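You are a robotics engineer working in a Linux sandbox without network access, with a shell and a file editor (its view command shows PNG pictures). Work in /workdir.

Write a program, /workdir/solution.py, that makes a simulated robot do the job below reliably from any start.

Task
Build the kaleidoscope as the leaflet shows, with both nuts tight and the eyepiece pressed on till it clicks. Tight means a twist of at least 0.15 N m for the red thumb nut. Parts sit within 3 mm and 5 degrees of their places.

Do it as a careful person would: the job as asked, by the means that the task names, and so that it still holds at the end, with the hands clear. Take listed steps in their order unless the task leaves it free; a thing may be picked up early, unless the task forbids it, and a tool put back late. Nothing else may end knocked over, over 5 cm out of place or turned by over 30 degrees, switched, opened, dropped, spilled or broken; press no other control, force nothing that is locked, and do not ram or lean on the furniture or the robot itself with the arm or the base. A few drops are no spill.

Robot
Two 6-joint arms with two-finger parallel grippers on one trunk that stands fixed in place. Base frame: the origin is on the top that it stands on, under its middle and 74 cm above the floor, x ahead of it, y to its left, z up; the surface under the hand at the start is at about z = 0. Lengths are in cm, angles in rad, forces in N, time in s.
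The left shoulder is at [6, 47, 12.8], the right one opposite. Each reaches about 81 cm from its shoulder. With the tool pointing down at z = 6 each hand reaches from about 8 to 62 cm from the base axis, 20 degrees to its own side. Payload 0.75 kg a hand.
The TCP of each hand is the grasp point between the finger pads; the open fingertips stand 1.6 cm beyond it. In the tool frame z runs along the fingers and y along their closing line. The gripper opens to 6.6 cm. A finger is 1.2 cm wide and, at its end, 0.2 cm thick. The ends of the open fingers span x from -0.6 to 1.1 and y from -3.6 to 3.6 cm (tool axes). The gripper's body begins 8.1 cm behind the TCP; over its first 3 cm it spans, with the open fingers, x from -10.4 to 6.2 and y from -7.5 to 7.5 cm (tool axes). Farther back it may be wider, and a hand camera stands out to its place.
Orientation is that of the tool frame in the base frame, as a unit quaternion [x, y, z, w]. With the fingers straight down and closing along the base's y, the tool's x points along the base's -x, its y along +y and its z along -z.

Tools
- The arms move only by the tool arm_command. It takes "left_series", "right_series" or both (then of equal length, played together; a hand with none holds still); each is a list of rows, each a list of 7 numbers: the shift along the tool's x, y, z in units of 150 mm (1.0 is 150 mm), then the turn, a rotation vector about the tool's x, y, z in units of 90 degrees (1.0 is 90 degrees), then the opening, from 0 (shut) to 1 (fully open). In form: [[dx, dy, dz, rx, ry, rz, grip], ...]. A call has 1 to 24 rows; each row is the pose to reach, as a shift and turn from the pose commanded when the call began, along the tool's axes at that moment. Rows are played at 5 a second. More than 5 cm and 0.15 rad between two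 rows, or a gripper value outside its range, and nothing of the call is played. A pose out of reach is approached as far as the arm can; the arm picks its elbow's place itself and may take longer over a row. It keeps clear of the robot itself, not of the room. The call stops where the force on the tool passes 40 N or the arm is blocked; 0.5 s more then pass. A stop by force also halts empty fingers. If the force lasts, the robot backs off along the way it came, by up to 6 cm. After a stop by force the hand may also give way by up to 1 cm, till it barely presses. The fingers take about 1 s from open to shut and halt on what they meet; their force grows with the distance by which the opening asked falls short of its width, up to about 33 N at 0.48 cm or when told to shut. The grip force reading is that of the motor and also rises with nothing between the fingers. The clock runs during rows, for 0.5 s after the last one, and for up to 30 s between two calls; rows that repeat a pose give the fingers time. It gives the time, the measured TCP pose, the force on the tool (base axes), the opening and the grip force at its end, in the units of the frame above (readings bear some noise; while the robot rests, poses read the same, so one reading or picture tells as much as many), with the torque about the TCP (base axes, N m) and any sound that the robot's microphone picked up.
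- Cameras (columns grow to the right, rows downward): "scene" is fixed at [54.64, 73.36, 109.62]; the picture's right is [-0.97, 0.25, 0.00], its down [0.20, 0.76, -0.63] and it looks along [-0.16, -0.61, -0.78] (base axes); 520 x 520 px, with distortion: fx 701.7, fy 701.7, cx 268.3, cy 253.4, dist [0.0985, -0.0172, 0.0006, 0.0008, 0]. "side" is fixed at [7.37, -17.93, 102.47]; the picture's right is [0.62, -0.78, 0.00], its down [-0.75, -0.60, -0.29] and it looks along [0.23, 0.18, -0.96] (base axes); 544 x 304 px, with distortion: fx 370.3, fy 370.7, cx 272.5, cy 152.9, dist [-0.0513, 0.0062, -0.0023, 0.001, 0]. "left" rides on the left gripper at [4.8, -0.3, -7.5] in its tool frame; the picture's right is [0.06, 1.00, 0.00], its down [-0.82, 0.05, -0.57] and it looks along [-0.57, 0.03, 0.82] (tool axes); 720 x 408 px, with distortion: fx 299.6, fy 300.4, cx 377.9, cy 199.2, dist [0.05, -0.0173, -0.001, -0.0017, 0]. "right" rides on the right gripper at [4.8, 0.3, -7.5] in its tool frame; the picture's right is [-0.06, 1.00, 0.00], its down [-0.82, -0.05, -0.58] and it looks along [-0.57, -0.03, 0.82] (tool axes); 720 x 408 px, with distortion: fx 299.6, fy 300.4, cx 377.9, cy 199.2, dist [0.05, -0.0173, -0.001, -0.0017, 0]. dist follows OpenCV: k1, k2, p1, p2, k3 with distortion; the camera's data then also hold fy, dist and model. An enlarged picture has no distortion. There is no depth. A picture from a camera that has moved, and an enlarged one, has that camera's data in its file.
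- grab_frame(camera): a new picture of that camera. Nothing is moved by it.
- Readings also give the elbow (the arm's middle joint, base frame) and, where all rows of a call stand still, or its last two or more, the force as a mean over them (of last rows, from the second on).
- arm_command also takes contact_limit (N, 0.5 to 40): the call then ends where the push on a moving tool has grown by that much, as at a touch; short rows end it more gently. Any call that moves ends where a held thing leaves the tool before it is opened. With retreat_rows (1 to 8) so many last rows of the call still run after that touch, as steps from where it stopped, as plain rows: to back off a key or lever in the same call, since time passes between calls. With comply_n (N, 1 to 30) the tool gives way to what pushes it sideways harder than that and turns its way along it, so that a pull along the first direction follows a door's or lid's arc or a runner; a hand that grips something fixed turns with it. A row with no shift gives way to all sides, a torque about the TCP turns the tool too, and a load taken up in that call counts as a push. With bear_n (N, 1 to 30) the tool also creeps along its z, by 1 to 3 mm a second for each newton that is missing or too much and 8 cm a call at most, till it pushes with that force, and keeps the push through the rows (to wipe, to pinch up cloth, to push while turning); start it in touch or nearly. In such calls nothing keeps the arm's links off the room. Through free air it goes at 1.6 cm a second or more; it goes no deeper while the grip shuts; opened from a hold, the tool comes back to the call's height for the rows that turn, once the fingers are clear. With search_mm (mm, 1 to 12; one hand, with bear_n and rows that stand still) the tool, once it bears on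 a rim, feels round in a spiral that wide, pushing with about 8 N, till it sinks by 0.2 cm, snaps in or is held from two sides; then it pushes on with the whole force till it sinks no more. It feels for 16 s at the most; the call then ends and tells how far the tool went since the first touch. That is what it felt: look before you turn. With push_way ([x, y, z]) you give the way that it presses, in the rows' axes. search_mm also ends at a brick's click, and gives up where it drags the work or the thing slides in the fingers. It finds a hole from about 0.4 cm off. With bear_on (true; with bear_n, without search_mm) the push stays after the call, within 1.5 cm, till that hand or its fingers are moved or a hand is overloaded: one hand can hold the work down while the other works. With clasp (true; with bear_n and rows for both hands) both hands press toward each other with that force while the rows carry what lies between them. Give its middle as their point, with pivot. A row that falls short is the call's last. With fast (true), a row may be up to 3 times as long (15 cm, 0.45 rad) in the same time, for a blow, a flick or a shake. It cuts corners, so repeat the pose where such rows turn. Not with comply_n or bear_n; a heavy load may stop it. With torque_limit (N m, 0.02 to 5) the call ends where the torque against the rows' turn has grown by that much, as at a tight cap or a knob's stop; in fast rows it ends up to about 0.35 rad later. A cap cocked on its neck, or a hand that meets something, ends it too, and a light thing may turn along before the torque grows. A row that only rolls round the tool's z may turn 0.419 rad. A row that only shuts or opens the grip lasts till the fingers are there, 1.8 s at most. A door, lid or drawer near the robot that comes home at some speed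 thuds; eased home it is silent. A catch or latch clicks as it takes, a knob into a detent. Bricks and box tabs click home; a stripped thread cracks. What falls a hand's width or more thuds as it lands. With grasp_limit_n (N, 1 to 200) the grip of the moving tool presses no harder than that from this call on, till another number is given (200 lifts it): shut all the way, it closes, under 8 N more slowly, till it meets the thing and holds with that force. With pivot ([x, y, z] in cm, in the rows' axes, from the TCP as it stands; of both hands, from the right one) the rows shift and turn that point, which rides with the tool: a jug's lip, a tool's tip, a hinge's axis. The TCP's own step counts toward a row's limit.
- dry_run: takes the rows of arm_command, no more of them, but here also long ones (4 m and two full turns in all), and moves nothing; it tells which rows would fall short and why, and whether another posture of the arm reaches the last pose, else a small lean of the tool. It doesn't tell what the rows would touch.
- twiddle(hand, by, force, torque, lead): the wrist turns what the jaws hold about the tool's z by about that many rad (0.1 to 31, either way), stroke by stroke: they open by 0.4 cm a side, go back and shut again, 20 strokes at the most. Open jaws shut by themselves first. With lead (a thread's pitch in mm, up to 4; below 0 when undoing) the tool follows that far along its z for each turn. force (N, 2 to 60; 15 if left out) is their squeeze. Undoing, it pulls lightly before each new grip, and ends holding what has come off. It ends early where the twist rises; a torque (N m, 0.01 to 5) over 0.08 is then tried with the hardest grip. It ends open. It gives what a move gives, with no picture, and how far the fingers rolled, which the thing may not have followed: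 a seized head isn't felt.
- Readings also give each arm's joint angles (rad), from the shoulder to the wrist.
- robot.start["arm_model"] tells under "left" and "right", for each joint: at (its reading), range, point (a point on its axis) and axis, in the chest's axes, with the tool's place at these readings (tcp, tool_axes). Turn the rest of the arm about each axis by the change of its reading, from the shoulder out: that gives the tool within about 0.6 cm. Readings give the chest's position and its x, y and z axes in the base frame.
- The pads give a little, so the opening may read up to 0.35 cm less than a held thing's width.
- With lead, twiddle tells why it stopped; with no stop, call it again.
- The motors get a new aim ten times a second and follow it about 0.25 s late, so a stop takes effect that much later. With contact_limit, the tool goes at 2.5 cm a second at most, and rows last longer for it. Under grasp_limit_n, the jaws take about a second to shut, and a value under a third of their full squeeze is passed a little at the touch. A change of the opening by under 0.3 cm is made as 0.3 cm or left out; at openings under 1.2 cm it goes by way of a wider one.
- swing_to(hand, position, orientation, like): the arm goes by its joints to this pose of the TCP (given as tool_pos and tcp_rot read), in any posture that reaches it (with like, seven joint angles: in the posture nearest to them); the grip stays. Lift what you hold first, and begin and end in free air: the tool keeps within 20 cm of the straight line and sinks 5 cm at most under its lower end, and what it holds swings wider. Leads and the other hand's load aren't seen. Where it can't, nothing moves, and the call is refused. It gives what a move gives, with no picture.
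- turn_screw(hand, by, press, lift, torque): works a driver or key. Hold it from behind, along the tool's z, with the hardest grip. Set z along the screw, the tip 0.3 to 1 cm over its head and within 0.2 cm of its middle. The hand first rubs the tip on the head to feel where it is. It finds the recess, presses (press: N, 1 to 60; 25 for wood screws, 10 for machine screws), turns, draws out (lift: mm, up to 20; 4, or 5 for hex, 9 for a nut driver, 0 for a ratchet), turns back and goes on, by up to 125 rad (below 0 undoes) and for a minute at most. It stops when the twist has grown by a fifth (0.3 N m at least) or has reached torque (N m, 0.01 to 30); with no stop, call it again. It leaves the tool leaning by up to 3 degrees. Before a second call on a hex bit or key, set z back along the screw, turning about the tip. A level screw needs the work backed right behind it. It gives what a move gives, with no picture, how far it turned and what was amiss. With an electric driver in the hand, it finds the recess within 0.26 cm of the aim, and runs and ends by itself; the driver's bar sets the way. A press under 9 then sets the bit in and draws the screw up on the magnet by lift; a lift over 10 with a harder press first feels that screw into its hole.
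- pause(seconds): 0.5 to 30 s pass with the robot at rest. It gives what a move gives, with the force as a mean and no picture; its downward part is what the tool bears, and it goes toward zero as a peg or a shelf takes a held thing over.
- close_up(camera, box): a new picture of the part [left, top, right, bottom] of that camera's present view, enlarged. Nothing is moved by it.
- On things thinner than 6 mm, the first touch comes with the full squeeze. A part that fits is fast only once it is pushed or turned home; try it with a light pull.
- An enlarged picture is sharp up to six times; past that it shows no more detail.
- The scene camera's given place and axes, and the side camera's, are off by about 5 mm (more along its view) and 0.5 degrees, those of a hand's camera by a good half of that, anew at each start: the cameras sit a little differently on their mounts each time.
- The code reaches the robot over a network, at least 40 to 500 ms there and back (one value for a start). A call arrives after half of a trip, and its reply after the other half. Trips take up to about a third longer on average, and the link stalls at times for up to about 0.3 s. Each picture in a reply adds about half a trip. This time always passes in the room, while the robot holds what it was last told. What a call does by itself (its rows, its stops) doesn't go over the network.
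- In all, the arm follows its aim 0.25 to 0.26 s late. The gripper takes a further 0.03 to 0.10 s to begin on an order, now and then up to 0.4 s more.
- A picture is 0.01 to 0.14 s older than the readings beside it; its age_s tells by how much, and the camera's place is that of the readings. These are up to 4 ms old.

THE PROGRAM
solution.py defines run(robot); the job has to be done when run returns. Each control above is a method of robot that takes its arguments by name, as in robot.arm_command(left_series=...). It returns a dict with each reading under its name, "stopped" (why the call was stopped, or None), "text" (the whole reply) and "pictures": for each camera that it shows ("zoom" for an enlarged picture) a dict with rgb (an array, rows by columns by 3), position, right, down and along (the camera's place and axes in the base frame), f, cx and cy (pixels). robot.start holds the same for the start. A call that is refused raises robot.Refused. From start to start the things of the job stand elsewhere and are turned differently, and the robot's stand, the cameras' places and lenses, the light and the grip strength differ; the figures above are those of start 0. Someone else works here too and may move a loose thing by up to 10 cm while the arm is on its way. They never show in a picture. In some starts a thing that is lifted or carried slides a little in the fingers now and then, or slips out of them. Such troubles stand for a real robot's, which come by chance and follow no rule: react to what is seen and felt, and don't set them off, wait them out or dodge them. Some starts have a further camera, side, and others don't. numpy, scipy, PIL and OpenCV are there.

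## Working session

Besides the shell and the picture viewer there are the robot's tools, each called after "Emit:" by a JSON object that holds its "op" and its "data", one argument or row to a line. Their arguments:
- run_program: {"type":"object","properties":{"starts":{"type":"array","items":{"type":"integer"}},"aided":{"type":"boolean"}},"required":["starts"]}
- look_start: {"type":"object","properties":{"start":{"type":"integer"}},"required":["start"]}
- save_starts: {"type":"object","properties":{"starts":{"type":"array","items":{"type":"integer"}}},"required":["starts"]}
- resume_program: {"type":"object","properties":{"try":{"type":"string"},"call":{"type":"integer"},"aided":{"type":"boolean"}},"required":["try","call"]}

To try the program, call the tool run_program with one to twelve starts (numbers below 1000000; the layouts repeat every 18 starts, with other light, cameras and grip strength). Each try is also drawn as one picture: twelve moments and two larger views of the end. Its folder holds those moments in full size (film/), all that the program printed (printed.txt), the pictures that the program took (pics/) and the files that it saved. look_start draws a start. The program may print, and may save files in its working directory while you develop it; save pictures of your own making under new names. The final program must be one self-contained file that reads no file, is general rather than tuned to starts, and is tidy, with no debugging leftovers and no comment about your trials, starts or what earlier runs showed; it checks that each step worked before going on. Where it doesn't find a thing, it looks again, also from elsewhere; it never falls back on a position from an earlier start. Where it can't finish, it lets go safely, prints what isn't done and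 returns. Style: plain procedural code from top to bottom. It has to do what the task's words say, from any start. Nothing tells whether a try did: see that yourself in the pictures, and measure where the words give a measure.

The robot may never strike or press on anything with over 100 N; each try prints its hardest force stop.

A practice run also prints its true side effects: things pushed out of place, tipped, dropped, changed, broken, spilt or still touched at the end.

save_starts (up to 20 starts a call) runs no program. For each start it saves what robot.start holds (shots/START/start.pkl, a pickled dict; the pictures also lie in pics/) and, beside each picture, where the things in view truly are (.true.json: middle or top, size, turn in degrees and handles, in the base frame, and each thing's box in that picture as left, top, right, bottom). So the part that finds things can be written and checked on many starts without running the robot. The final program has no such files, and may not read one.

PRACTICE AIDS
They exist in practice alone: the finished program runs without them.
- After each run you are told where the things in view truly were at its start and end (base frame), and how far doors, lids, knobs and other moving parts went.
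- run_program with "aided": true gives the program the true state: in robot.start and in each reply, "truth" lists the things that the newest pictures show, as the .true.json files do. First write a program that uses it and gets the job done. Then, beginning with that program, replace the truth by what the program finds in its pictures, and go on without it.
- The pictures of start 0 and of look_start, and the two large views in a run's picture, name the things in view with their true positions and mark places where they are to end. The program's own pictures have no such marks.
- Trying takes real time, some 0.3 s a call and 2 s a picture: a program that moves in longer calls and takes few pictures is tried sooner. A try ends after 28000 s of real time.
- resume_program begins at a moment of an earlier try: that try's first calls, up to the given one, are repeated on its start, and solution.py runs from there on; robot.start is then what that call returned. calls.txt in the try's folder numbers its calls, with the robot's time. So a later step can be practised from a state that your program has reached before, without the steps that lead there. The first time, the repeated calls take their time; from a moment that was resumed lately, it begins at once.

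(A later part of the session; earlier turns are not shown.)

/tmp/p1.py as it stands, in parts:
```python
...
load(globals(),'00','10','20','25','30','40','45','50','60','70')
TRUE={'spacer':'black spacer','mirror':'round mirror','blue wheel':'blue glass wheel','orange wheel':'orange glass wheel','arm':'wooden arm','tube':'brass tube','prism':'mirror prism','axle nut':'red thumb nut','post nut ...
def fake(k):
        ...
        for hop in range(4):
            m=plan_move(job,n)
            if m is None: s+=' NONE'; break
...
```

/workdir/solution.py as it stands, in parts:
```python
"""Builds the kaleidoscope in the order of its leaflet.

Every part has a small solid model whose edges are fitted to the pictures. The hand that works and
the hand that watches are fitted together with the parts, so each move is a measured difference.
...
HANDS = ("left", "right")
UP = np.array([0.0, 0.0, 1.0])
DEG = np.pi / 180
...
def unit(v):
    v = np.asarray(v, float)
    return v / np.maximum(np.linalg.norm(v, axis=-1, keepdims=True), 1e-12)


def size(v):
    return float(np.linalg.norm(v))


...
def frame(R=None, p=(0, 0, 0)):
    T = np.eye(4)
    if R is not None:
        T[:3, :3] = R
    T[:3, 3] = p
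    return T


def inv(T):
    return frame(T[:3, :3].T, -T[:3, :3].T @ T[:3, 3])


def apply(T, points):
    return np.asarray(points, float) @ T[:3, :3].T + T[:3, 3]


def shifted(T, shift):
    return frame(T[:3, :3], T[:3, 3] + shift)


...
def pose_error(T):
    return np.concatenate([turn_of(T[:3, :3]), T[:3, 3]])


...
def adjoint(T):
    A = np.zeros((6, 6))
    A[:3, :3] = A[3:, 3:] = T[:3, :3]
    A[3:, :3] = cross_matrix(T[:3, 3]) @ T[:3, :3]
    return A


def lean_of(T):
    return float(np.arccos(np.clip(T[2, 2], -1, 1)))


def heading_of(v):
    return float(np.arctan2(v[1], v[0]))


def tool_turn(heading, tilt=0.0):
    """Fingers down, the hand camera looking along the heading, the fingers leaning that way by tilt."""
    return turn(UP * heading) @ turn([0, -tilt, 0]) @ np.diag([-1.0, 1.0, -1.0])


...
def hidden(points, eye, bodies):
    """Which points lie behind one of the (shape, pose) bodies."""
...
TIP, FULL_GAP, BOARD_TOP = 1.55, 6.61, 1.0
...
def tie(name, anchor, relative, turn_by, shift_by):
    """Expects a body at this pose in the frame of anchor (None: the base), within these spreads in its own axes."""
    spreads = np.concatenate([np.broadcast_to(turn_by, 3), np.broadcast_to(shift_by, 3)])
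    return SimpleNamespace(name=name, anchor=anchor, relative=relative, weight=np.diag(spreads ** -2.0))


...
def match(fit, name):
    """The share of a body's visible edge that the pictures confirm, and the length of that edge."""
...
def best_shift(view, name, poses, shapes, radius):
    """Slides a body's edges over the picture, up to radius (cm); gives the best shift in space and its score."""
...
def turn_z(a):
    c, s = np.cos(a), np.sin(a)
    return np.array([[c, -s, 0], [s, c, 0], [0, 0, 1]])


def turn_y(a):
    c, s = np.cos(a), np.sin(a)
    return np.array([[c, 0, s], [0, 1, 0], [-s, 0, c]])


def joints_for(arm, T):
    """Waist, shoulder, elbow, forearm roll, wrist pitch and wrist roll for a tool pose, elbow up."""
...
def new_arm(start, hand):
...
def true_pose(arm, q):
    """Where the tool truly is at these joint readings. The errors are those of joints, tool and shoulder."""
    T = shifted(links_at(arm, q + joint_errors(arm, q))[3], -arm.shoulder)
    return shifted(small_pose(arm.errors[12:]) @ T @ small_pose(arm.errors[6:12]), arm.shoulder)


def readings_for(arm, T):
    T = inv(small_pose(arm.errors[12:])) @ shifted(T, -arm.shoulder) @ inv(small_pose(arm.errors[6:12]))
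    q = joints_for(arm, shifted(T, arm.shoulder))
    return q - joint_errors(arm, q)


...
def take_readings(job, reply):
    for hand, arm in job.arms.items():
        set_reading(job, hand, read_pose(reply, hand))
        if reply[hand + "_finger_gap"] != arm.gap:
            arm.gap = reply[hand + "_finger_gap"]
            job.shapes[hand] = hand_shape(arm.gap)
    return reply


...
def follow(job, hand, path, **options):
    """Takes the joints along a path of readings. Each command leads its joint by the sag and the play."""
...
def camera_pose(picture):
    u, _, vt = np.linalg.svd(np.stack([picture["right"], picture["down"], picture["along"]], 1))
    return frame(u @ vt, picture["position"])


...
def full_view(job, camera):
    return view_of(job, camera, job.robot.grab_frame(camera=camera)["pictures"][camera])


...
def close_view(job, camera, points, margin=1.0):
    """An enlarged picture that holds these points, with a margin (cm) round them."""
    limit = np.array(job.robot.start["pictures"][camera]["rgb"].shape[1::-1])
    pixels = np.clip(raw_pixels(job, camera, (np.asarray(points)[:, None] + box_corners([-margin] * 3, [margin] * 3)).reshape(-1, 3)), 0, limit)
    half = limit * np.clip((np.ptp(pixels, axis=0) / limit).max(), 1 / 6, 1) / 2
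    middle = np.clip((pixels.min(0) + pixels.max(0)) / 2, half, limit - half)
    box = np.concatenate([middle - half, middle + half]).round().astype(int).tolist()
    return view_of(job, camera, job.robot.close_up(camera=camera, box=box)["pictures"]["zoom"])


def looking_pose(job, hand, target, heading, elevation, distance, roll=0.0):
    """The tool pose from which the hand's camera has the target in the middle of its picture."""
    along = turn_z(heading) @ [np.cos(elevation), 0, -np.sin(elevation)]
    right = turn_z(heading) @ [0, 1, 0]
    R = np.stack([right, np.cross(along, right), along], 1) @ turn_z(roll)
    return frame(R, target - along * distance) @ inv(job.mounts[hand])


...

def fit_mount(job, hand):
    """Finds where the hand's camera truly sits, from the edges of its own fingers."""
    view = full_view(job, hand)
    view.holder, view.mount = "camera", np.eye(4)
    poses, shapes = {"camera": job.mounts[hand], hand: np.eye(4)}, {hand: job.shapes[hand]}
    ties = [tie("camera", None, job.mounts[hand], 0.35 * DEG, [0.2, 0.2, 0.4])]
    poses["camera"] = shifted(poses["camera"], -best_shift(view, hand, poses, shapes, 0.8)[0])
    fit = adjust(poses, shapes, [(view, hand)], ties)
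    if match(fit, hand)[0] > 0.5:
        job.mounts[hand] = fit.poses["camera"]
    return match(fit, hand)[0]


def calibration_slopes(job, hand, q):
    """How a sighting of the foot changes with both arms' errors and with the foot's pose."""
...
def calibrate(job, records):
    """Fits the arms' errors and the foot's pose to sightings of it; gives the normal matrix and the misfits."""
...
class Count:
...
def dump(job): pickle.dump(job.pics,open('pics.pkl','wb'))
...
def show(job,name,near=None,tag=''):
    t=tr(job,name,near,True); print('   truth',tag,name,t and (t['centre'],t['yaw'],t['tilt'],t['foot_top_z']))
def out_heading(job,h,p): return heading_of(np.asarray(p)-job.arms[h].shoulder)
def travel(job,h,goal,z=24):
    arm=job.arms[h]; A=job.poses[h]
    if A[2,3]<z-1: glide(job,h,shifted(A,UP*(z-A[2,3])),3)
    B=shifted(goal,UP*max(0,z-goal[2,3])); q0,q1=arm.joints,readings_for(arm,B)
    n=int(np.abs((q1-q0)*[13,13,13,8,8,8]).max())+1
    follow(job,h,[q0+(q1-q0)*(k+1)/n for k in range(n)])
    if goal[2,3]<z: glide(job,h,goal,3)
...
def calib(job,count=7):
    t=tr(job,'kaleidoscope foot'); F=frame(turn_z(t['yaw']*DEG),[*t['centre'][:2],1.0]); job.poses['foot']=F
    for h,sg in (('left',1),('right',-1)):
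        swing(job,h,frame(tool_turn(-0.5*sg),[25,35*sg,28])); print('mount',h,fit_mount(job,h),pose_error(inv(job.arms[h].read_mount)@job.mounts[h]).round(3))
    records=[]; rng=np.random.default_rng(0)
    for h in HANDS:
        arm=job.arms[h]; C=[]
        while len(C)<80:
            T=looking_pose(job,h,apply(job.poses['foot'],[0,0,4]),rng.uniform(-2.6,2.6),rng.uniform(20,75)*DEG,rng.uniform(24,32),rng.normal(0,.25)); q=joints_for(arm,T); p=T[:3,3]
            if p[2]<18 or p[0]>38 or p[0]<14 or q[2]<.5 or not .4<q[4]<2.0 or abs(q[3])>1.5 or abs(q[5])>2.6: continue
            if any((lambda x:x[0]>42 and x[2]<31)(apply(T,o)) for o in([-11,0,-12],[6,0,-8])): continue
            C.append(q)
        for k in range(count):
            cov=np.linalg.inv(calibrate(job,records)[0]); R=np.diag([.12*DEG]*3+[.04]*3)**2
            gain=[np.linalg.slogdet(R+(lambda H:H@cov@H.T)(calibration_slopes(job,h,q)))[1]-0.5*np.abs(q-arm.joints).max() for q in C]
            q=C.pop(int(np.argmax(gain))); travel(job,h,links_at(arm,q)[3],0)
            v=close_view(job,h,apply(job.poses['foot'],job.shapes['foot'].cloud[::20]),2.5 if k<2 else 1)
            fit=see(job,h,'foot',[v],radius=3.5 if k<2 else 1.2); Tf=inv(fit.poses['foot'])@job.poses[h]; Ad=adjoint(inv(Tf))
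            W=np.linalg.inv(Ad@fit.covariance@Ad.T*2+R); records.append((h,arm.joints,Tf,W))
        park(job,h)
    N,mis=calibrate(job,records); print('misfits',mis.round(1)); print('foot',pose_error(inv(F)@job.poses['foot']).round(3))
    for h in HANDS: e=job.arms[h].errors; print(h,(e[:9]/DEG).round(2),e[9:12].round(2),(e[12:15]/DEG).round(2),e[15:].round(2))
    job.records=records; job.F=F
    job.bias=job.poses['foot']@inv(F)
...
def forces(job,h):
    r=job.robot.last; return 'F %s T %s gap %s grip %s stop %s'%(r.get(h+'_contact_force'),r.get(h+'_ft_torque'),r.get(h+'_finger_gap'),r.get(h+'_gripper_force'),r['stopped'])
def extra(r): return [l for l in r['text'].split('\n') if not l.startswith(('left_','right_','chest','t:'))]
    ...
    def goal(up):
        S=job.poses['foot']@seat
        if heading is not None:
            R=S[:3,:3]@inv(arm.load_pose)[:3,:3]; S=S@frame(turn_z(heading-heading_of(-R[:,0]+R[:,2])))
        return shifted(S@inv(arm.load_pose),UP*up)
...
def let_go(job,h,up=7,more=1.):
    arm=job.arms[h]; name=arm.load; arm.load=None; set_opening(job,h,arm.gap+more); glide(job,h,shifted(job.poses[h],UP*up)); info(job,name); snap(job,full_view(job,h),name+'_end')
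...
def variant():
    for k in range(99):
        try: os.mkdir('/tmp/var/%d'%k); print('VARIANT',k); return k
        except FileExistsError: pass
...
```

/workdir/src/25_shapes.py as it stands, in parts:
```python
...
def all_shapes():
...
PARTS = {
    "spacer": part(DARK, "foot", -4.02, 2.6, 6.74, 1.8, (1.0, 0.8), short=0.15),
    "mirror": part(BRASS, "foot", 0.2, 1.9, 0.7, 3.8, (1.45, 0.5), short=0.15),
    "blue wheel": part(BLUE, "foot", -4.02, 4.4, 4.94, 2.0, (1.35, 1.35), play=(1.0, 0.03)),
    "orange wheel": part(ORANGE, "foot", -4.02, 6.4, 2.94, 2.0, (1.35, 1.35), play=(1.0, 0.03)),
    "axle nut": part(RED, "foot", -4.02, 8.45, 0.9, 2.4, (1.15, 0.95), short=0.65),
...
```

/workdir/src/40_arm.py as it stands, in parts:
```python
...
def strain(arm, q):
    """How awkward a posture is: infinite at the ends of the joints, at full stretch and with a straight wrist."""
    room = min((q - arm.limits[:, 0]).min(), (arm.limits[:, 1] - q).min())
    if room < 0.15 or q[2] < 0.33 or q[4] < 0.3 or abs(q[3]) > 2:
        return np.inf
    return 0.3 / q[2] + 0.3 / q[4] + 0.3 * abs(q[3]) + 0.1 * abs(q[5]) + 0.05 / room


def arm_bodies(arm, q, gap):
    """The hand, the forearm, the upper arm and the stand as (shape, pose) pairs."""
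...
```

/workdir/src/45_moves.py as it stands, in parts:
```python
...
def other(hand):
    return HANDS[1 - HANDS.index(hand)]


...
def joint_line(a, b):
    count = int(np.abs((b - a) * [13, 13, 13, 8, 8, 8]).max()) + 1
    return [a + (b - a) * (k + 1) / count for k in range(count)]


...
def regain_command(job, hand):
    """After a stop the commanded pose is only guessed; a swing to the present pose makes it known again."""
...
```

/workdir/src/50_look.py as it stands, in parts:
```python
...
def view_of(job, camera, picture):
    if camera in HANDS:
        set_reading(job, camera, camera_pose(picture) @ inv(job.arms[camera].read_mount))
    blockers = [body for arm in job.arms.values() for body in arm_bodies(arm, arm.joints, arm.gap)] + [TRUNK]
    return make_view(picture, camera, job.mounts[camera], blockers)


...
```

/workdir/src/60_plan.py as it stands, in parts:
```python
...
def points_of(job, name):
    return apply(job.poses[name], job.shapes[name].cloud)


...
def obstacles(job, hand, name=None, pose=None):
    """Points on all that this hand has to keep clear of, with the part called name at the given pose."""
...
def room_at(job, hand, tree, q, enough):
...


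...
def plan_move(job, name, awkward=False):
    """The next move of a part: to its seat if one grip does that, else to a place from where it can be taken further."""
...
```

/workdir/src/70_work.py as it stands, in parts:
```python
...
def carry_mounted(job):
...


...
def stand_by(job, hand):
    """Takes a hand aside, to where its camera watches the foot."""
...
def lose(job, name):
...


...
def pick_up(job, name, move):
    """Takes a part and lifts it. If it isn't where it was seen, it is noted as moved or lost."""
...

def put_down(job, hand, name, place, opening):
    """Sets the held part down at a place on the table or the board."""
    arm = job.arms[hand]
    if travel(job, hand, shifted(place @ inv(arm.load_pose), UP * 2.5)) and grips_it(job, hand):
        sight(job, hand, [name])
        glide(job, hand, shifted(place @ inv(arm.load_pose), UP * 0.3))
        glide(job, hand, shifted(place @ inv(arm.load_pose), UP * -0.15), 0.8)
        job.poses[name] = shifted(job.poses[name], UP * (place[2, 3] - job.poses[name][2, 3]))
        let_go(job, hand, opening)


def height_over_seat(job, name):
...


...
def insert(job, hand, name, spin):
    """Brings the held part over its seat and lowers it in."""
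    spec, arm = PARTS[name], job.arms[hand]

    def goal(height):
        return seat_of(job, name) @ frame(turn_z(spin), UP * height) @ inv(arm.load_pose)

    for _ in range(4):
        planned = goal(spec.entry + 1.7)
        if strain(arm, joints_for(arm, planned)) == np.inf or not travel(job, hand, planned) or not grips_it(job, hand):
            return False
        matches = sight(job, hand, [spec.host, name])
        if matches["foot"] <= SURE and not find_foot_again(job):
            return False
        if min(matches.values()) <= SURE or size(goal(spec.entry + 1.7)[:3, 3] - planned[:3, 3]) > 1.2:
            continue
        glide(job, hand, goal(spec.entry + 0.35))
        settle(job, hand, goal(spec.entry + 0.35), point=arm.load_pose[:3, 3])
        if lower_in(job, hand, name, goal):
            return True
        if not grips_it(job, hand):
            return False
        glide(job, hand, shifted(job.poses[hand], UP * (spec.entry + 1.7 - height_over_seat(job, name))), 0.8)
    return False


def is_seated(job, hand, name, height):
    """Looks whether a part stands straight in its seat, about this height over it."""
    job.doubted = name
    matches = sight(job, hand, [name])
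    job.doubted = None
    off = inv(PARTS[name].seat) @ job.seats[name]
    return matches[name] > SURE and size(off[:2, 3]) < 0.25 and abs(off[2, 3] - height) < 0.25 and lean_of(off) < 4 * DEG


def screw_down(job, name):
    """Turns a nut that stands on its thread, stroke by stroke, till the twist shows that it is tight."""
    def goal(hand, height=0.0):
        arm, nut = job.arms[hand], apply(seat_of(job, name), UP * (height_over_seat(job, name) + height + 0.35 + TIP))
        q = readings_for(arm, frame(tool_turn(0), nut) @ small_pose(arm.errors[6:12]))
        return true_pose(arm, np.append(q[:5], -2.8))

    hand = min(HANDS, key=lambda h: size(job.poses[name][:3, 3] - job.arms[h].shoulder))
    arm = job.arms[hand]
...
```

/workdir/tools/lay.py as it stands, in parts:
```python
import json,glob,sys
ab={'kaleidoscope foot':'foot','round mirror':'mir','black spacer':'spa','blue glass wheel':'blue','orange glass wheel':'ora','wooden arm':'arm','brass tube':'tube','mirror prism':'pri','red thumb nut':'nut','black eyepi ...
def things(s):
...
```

```bash
cd /workdir; cat > src/62_survey.py <<'EOF'


# ---------------------------------------------------------------- looking round

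def viewpoints(job, hand, targets, margin):
    """Free postures from which the hand's camera looks at one of the targets."""
    arm, tree, rng, found = job.arms[hand], obstacles(job, hand), job.rng, []
    for _ in range(2500):
        T = looking_pose(job, hand, rng.choice(targets), rng.uniform(-np.pi, np.pi), rng.uniform(20, 80) * DEG,
                         rng.uniform(24, 34), rng.normal(0, 0.25))
        q = joints_for(arm, T)
        if T[2, 3] > 18 and abs(q[5]) < 2.6 and strain(arm, q) < 1.6 and room_at(job, hand, tree, q, margin) >= margin:
            found.append(q)
            if len(found) == 70:
                break
    return found


def calibrate_arms(job):
    """Each hand looks at the foot from the postures that tell most about its joints' errors."""
    records, noise = [], np.diag([0.12 * DEG] * 3 + [0.04] * 3) ** 2
    for hand, arm in job.arms.items():
        choice, first = viewpoints(job, hand, [apply(job.poses["foot"], UP * 4)], 5), len(records)
        for _ in range(min(9, len(choice))):
            spread = np.linalg.inv(calibrate(job, records)[0])
            gains = [np.linalg.slogdet(noise + slopes @ spread @ slopes.T)[1] - 0.5 * np.abs(q - arm.joints).max()
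                     for q in choice for slopes in [calibration_slopes(job, hand, q)]]
            if not travel(job, hand, true_pose(arm, choice.pop(int(np.argmax(gains)))), 4):
                continue
            radius = 3.5 if len(records) - first < 2 else 1.2
            view, poses = close_view(job, hand, points_of(job, "foot")[::20], 0.75 * radius), dict(job.poses)
            poses["foot"] = shifted(poses["foot"], best_shift(view, "foot", poses, job.shapes, radius)[0])
            ties = [tie("foot", "base", poses["foot"], 3, 2)]
            fit = adjust(adjust(poses, job.shapes, [(view, "foot")], ties, 0.7).poses, job.shapes, [(view, "foot")], ties, 0.15)
            if match(fit, "foot")[0] > SURE:
                hand_in_foot = inv(fit.poses["foot"]) @ job.poses[hand]
                carry = adjoint(inv(hand_in_foot))
                records.append((hand, arm.joints, hand_in_foot, np.linalg.inv(2 * carry @ fit.covariance @ carry.T + noise)))
            if len(records) - first == 5:
                break
        calibrate(job, records)
        stand_by(job, hand)
    return calibrate(job, records)[1]


def still_view(job, camera):
    """A whole picture, placed in the base frame, that stays of use after the hand has moved on."""
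    view = full_view(job, camera)
    view.holder, view.mount = "base", job.poses[camera] @ view.mount
    return view


def sighting_gain(job, hand, q, cells):
    """What a picture from this posture would tell about the place of a thing in each cell."""
    arm = job.arms[hand]
    camera = true_pose(arm, q) @ job.mounts[hand]
    x, y, z = apply(inv(camera), cells).T
    bodies = arm_bodies(arm, q, FULL_GAP)[:1] + [(job.shapes[name], job.poses[name]) for name in ("leaflet", "foot")]
    seen = (np.abs(x) < z) & (np.abs(y) < 0.58 * z) & ~hidden(cells, camera[:3, 3], bodies)
    rays = unit(cells - camera[:3, 3])
    return (np.eye(3) - rays[:, :, None] * rays[:, None]) * (seen * (30 / np.maximum(z, 20)) ** 2)[:, None, None]


def look_round(job, around, radius, count):
    """Pictures of all within radius of a point: from the fixed cameras, and from count postures of the free hands."""
    cells = np.array(list(product(np.arange(6, 64, 4.0), np.arange(-62, 52, 4.0), [2.0])))
    reach = np.array([np.linalg.norm((cells - arm.shoulder)[:, :2], axis=1) for arm in job.arms.values()]).min(0)
    cells = cells[(reach > 12) & (reach < 70) & (np.linalg.norm((cells - around)[:, :2], axis=1) < radius)]
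    hands = [hand for hand in HANDS if not job.arms[hand].load]
    options = []
    for hand in hands:
        job.arms[hand].opening = FULL_GAP
        stand_by(job, hand)
        options += [(hand, q, sighting_gain(job, hand, q, cells)) for q in (viewpoints(job, hand, cells, 3) if len(cells) else [])]
    views = [still_view(job, camera) for camera in job.mounts]
    known, chosen = 0.15 * np.eye(3) + sum(sighting_gain(job, hand, job.arms[hand].joints, cells) for hand in HANDS), []
    for _ in range(min(count, len(options))):
        chosen.append(options.pop(int(np.argmax([np.linalg.slogdet(known + gain)[1].sum() for _, _, gain in options]))))
        known = known + chosen[-1][2]
    for hand in hands:
        arm, postures = job.arms[hand], [q for h, q, _ in chosen if h == hand]
        while postures:
            postures.sort(key=lambda q: -len(joint_line(arm.joints, q)))
            if travel(job, hand, true_pose(arm, postures.pop()), 2.5):
                views.append(still_view(job, hand))
        stand_by(job, hand)
    return views
EOF
cat > src/80_run.py <<'EOF'


# ---------------------------------------------------------------- the job

def new_job(robot):
    start = robot.start
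    job = SimpleNamespace(robot=robot, arms={hand: new_arm(start, hand) for hand in HANDS}, shapes=all_shapes(),
                          poses={"base": np.eye(4)}, mounts={}, seats={}, last_seen={}, doubted=None,
                          clutter=np.zeros((0, 3)), lowest=13.0, rng=np.random.default_rng(0))
    for camera, picture in start["pictures"].items():
        job.mounts[camera] = job.arms[camera].read_mount if camera in HANDS else np.eye(4)
        job.poses[camera] = camera_pose(picture)
    take_readings(job, start)
    return job


def clear_the_view(job):
    for hand, arm in job.arms.items():
        regain_command(job, hand)
        side = np.sign(arm.shoulder[1])
        follow(job, hand, joint_line(arm.joints, readings_for(arm, frame(tool_turn(-side), [27, 40 * side, 27]))))
        fit_mount(job, hand)


def mount_part(job, name):
    """Takes a part from wherever it is to its seat. Tells whether it is seen there."""
    spec = PARTS[name]
    for _ in range(12):
        if name not in job.poses and not search_for(job, name):
            return False
        move = plan_move(job, name)
        if move is None:
            lose(job, name)
            continue
        hand = move.hand
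        stand_by(job, other(hand))
        if not pick_up(job, name, move):
            continue
        if move.place is not None:
            put_down(job, hand, name, move.place @ frame(turn_z(move.spin)), move.release)
        elif insert(job, hand, name, move.spin):
            height = height_over_seat(job, name)
            job.seats[name] = spec.seat @ frame(turn_z(move.spin), UP * min(height, spec.short))
            let_go(job, hand, move.release)
            carry_mounted(job)
            if is_seated(job, hand, name, spec.short if "nut" in name else 0.0):
                return True
            lose(job, name)
        if job.arms[hand].load:
            set_aside(job, hand, name)
    return False
EOF
cat > exp/h3.py <<'EOF'


# ======== dev harness
import pickle, time, os
np.set_printoptions(precision=2,suppress=True,linewidth=200)
TRUE={'spacer':'black spacer','mirror':'round mirror','blue wheel':'blue glass wheel','orange wheel':'orange glass wheel','arm':'wooden arm','tube':'brass tube','prism':'mirror prism','axle nut':'red thumb nut','post nut':'red thumb nut','eyepiece':'black eyepiece'}
DEV=SimpleNamespace(t=0,n=0,job=None,fits=0,verbose=True,truth=None,depth=0,save=True)
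class Count:
    def __init__(s,r): s.r=r; s.start=r.start; s.Refused=r.Refused; DEV.truth=r.start.get('truth')
    def __getattr__(s,k):
        f=getattr(s.r,k)
        def g(**kw):
            DEV.n+=1; r=f(**kw); DEV.last=r; DEV.t=r.get('t',DEV.t)
            if r.get('truth'): DEV.truth=r['truth']
            ex=[l for l in r['text'].split('\n') if l and not l.startswith(('left','right','chest','t:','truth'))] if k not in('grab_frame','close_up') else []
            if ex: say('   !',k,ex)
            return r
        return g
def say(*a): print('%4.0f #%d'%(DEV.t,DEV.n),' '*DEV.depth,*a,flush=True)
def pack(v):
    d=dict(v.__dict__); d['image']=cv2.imencode('.jpg',np.clip(v.image+.5,0,255).astype(np.uint8),[cv2.IMWRITE_JPEG_QUALITY,95,cv2.IMWRITE_JPEG_SAMPLING_FACTOR,cv2.IMWRITE_JPEG_SAMPLING_FACTOR_444])[1]
    return {k:x for k,x in d.items() if k in('image','f','centre','width','height','holder','mount','blockers','camera')}
def store(tag,**d):
    DEV.fits+=1
    if DEV.save: pickle.dump(d,open('d%03d_%s.pkl'%(DEV.fits,tag.replace(' ','_')),'wb'))
    return DEV.fits
def truth_now(job,name):
    for c in ('scene','side'):
        if c in job.mounts and DEV.truth:
            r=job.robot.grab_frame(camera=c); L=[t for t in r.get('truth',[]) if t['name']==TRUE.get(name,'kaleidoscope '+name)]
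            if L:
                t=min(L,key=lambda t:size(np.array(t['centre'])-job.poses[name][:3,3]) if name in job.poses else 0); return t['centre'],t['yaw'],t['tilt'],t['foot_top_z']
def brief(x):
    if isinstance(x,dict) and 'text' in x: return 'stop' if x['stopped'] else 'ok'
    if isinstance(x,dict): return {k:round(float(v),2) for k,v in x.items()}
    if isinstance(x,SimpleNamespace) and hasattr(x,'grip'): return '%s lean %.0f cost %.1f open %.1f place %s'%(x.hand,np.arccos(np.clip(-x.grip[2,2],-1,1))/DEG,x.cost,x.opening,None if x.place is None else (x.place[:3,3],round(lean_of(x.place)/DEG)))
    if isinstance(x,list) and len(x)>6: return len(x)
    if isinstance(x,np.ndarray) and x.shape==(4,4): return x[:3,3]
    if isinstance(x,list) and x and not isinstance(x[0],str): return len(x)
    return x if not callable(x) else ''
def trace(*names,only_false=False):
    for n in names:
        def w(f,n=n):
            def g(job,*a,**k):
                DEV.depth+=1; t=time.process_time()
                try: r=f(job,*a,**k)
                finally: DEV.depth-=1
                if not only_false or not r: say(n,*[brief(x) for x in a],'->',brief(r),'cpu %.1f'%(time.process_time()-t))
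                return r
            return g
        if n in globals(): globals()[n]=w(globals()[n])
def state(job,h):
    r=DEV.last; return 'F %s T %s gap %s'%(r.get(h+'_contact_force'),r.get(h+'_ft_torque'),r.get(h+'_finger_gap'))
_adjust=adjust
def adjust(poses,shapes,sightings,ties,slack=.25):
    fit=_adjust(poses,shapes,sightings,ties,slack); DEV.fit=(poses,sightings,ties,fit); return fit
_sight=sight
def sight(job,hand,names,*a,**k):
    before=dict(job.poses); m=_sight(job,hand,names,*a,**k); poses,si,ties,fit=DEV.fit; V=list({id(v):v for v,_ in si}.values())
    n=store('sight_'+names[-1],views=[pack(v) for v in V],before=before,start=poses,after=fit.poses,names=list(m),ties=ties,matches=m)
    o=[]
    for x in m:
        e=pose_error(inv(before[x])@fit.poses[x]); o.append('%s %.2f/%.0f mm%s deg%s'%(x,m[x],match(fit,x)[1],((fit.poses[x][:3,3]-before[x][:3,3])*10).round(1),(e[:3]/DEG).round(1)))
    say(' sight d%d'%n,hand,' | '.join(o)); return m
_glide=glide
def glide(job,hand,goal,stride=1.5,**k):
    r=_glide(job,hand,goal,stride,**k)
    if stride==.8: L=job.arms[hand].load; say('  glide err mm',((job.poses[hand][:3,3]-goal[:3,3])*10).round(1),'over seat %.2f'%height_over_seat(job,L) if L else '',state(job,hand))
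    return r
_settle=settle
def settle(job,hand,goal,*a,**k):
    n=DEV.n; r=_settle(job,hand,goal,*a,**k); say('  settle',r,DEV.n-n,((job.poses[hand][:3,3]-goal[:3,3])*10).round(1)); return r
_roll=roll
def roll(job,hand,angle,*a,**k):
    t=DEV.t; q=job.arms[hand].joints[5]; p=job.poses[hand][:3,3]; r=_roll(job,hand,angle,*a,**k)
    if angle>0: say('  roll %.2f went %.2f in %.1fs'%(angle,job.arms[hand].joints[5]-q,DEV.t-t),((job.poses[hand][:3,3]-p)*10).round(1),state(job,hand))
    return r
_seated=is_seated
def is_seated(job,hand,name,height):
    r=_seated(job,hand,name,height); off=inv(PARTS[name].seat)@job.seats[name]; say('is_seated',name,r,off[:3,3],'lean %.1f yaw %.1f'%(lean_of(off)/DEG,heading_of(off[:3,0])/DEG),'truth',truth_now(job,name),'foot',truth_now(job,'foot')); return r
_look=look_round
def look_round(job,*a):
    V=_look(job,*a); say('look_round d%d'%store('round',views=[pack(v) for v in V],poses=dict(job.poses),truth=job.robot.start.get('truth'),now=DEV.truth),len(V)); return V
trace('mount_part','plan_move','pick_up','put_down','insert','screw_down','calibrate_arms','search_for','set_aside','press_on','find_foot_again','lose','fit_mount')
trace('travel',only_false=True)
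def variant():
    for k in range(99):
        try: os.mkdir('/tmp/var/%d'%k); print('VARIANT',k); return k
        except FileExistsError: pass
EOF
cat > exp/stub.py <<'EOF'

SURE=0.45
def likeness(c,s): return np.ones(c.shape[:-1])
def search_for(job,name): return False
def find_foot_again(job): return False
def set_aside(job,hand,name): raise RuntimeError('set aside')
def begin(robot,parts=True):
    job=new_job(Count(robot)); th=robot.start['truth']; g=lambda n:[t for t in th if t['name']==n]
    clear_the_view(job); V=[still_view(job,c) for c in job.mounts]; store('first',views=[pack(v) for v in V],cameras=list(job.mounts),truth=th)
    th=th+[t for t in DEV.truth if not any(u['name']==t['name'] and size(np.subtract(u['centre'],t['centre']))<1 for u in th)]
    b=g('kaleidoscope board')[0]; job.poses['board']=job.poses['leaflet']=frame(turn_z((b['yaw']+90)*DEG),[*b['centre'][:2],0]); f=g('kaleidoscope foot')[0]; F=job.poses['foot']=frame(turn_z(f['yaw']*DEG),[*f['centre'][:2],1])
    calibrate_arms(job); look_round(job,np.array([30,-5,0]),70,8); job.lowest=0; bias=job.poses['foot']@inv(F); say('bias',pose_error(inv(F)@job.poses['foot']))
    for n,tn in TRUE.items():
        if parts and len(g(tn))>(n=='post nut'):
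            t=g(tn)[n=='post nut']; H=job.shapes[n].cloud[:,2].max()
            job.poses[n]=bias@frame(turn_z((t['yaw']+90*(n=='prism'))*DEG)@turn_y(t['tilt']*DEG),t['centre'])@frame(None,[0,0,-H/2])
    return job
EOF
cat > exp/e12.py <<'EOF'

def run(robot):
    job=begin(robot)
    mount_part(job,'arm') and mount_part(job,'post nut') and screw_down(job,'post nut')
    say('arm',truth_now(job,'arm'),job.seats['arm'][:3,3],heading_of(job.seats['arm'][:3,0])/DEG)
    mount_part(job,'tube')
    for name in ('prism','eyepiece'):
        m=plan_move(job,name); h=m.hand; stand_by(job,other(h)); arm=job.arms[h]
        if not pick_up(job,name,m): break
        ok=insert(job,h,name,m.spin); say(truth_now(job,name),truth_now(job,'tube'))
        job.seats[name]=inv(job.poses['tube'])@job.poses[name]
        if name=='eyepiece':
            P=job.poses[h]
            for f in (6,12,18,24,30,0):
                follow(job,h,[readings_for(arm,P)],push=-UP*f); say('push',f,((job.poses[h][:3,3]-P[:3,3])*10).round(1),state(job,h),truth_now(job,name))
        let_go(job,h,m.release); is_seated(job,h,name,0)
    for h in HANDS: stand_by(job,h)
    sight(job,'left',['eyepiece','prism'])
EOF
cat > tools/x.sh <<'EOF'
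#!/bin/bash
cd /workdir; cat src/*.py "$@" > solution.py; python3 -m py_compile solution.py && echo built $(wc -l < solution.py)
EOF
tools/x.sh exp/h3.py exp/stub.py exp/e12.py
```

```text
built 1550
```

```bash
cd /workdir; ls; ls src exp tools; wc -l src/*.py exp/*.py solution.py
```

```text
__pycache__
exp
pics
py
runs
shots
solution.py
src
start0
tools
view
exp:
e10.py
e11.py
e12.py
e2.py
e3.py
e4.py
e5.py
e6.py
e7.py
e8.py
e9.py
h1.py
h2.py
h3.py
lib0.py
stub.py

src:
00_head.py
10_geometry.py
20_solids.py
25_shapes.py
30_vision.py
40_arm.py
45_moves.py
50_look.py
60_plan.py
62_survey.py
70_work.py
80_run.py

tools:
dev.py
geocal.py
lay.py
mk.sh
mont.py
x.sh
    19 src/00_head.py
    89 src/10_geometry.py
   123 src/20_solids.py
   152 src/25_shapes.py
   179 src/30_vision.py
   113 src/40_arm.py
   115 src/45_moves.py
    94 src/50_look.py
   195 src/60_plan.py
    87 src/62_survey.py
   209 src/70_work.py
    51 src/80_run.py
    12 exp/e10.py
    27 exp/e11.py
    18 exp/e12.py
    32 exp/e2.py
    35 exp/e3.py
    38 exp/e4.py
    27 exp/e5.py
    16 exp/e6.py
    10 exp/e7.py
    29 exp/e8.py
     9 exp/e9.py
    95 exp/h1.py
    69 exp/h2.py
    89 exp/h3.py
    55 exp/lib0.py
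    17 exp/stub.py
  1550 solution.py
  3554 total
```

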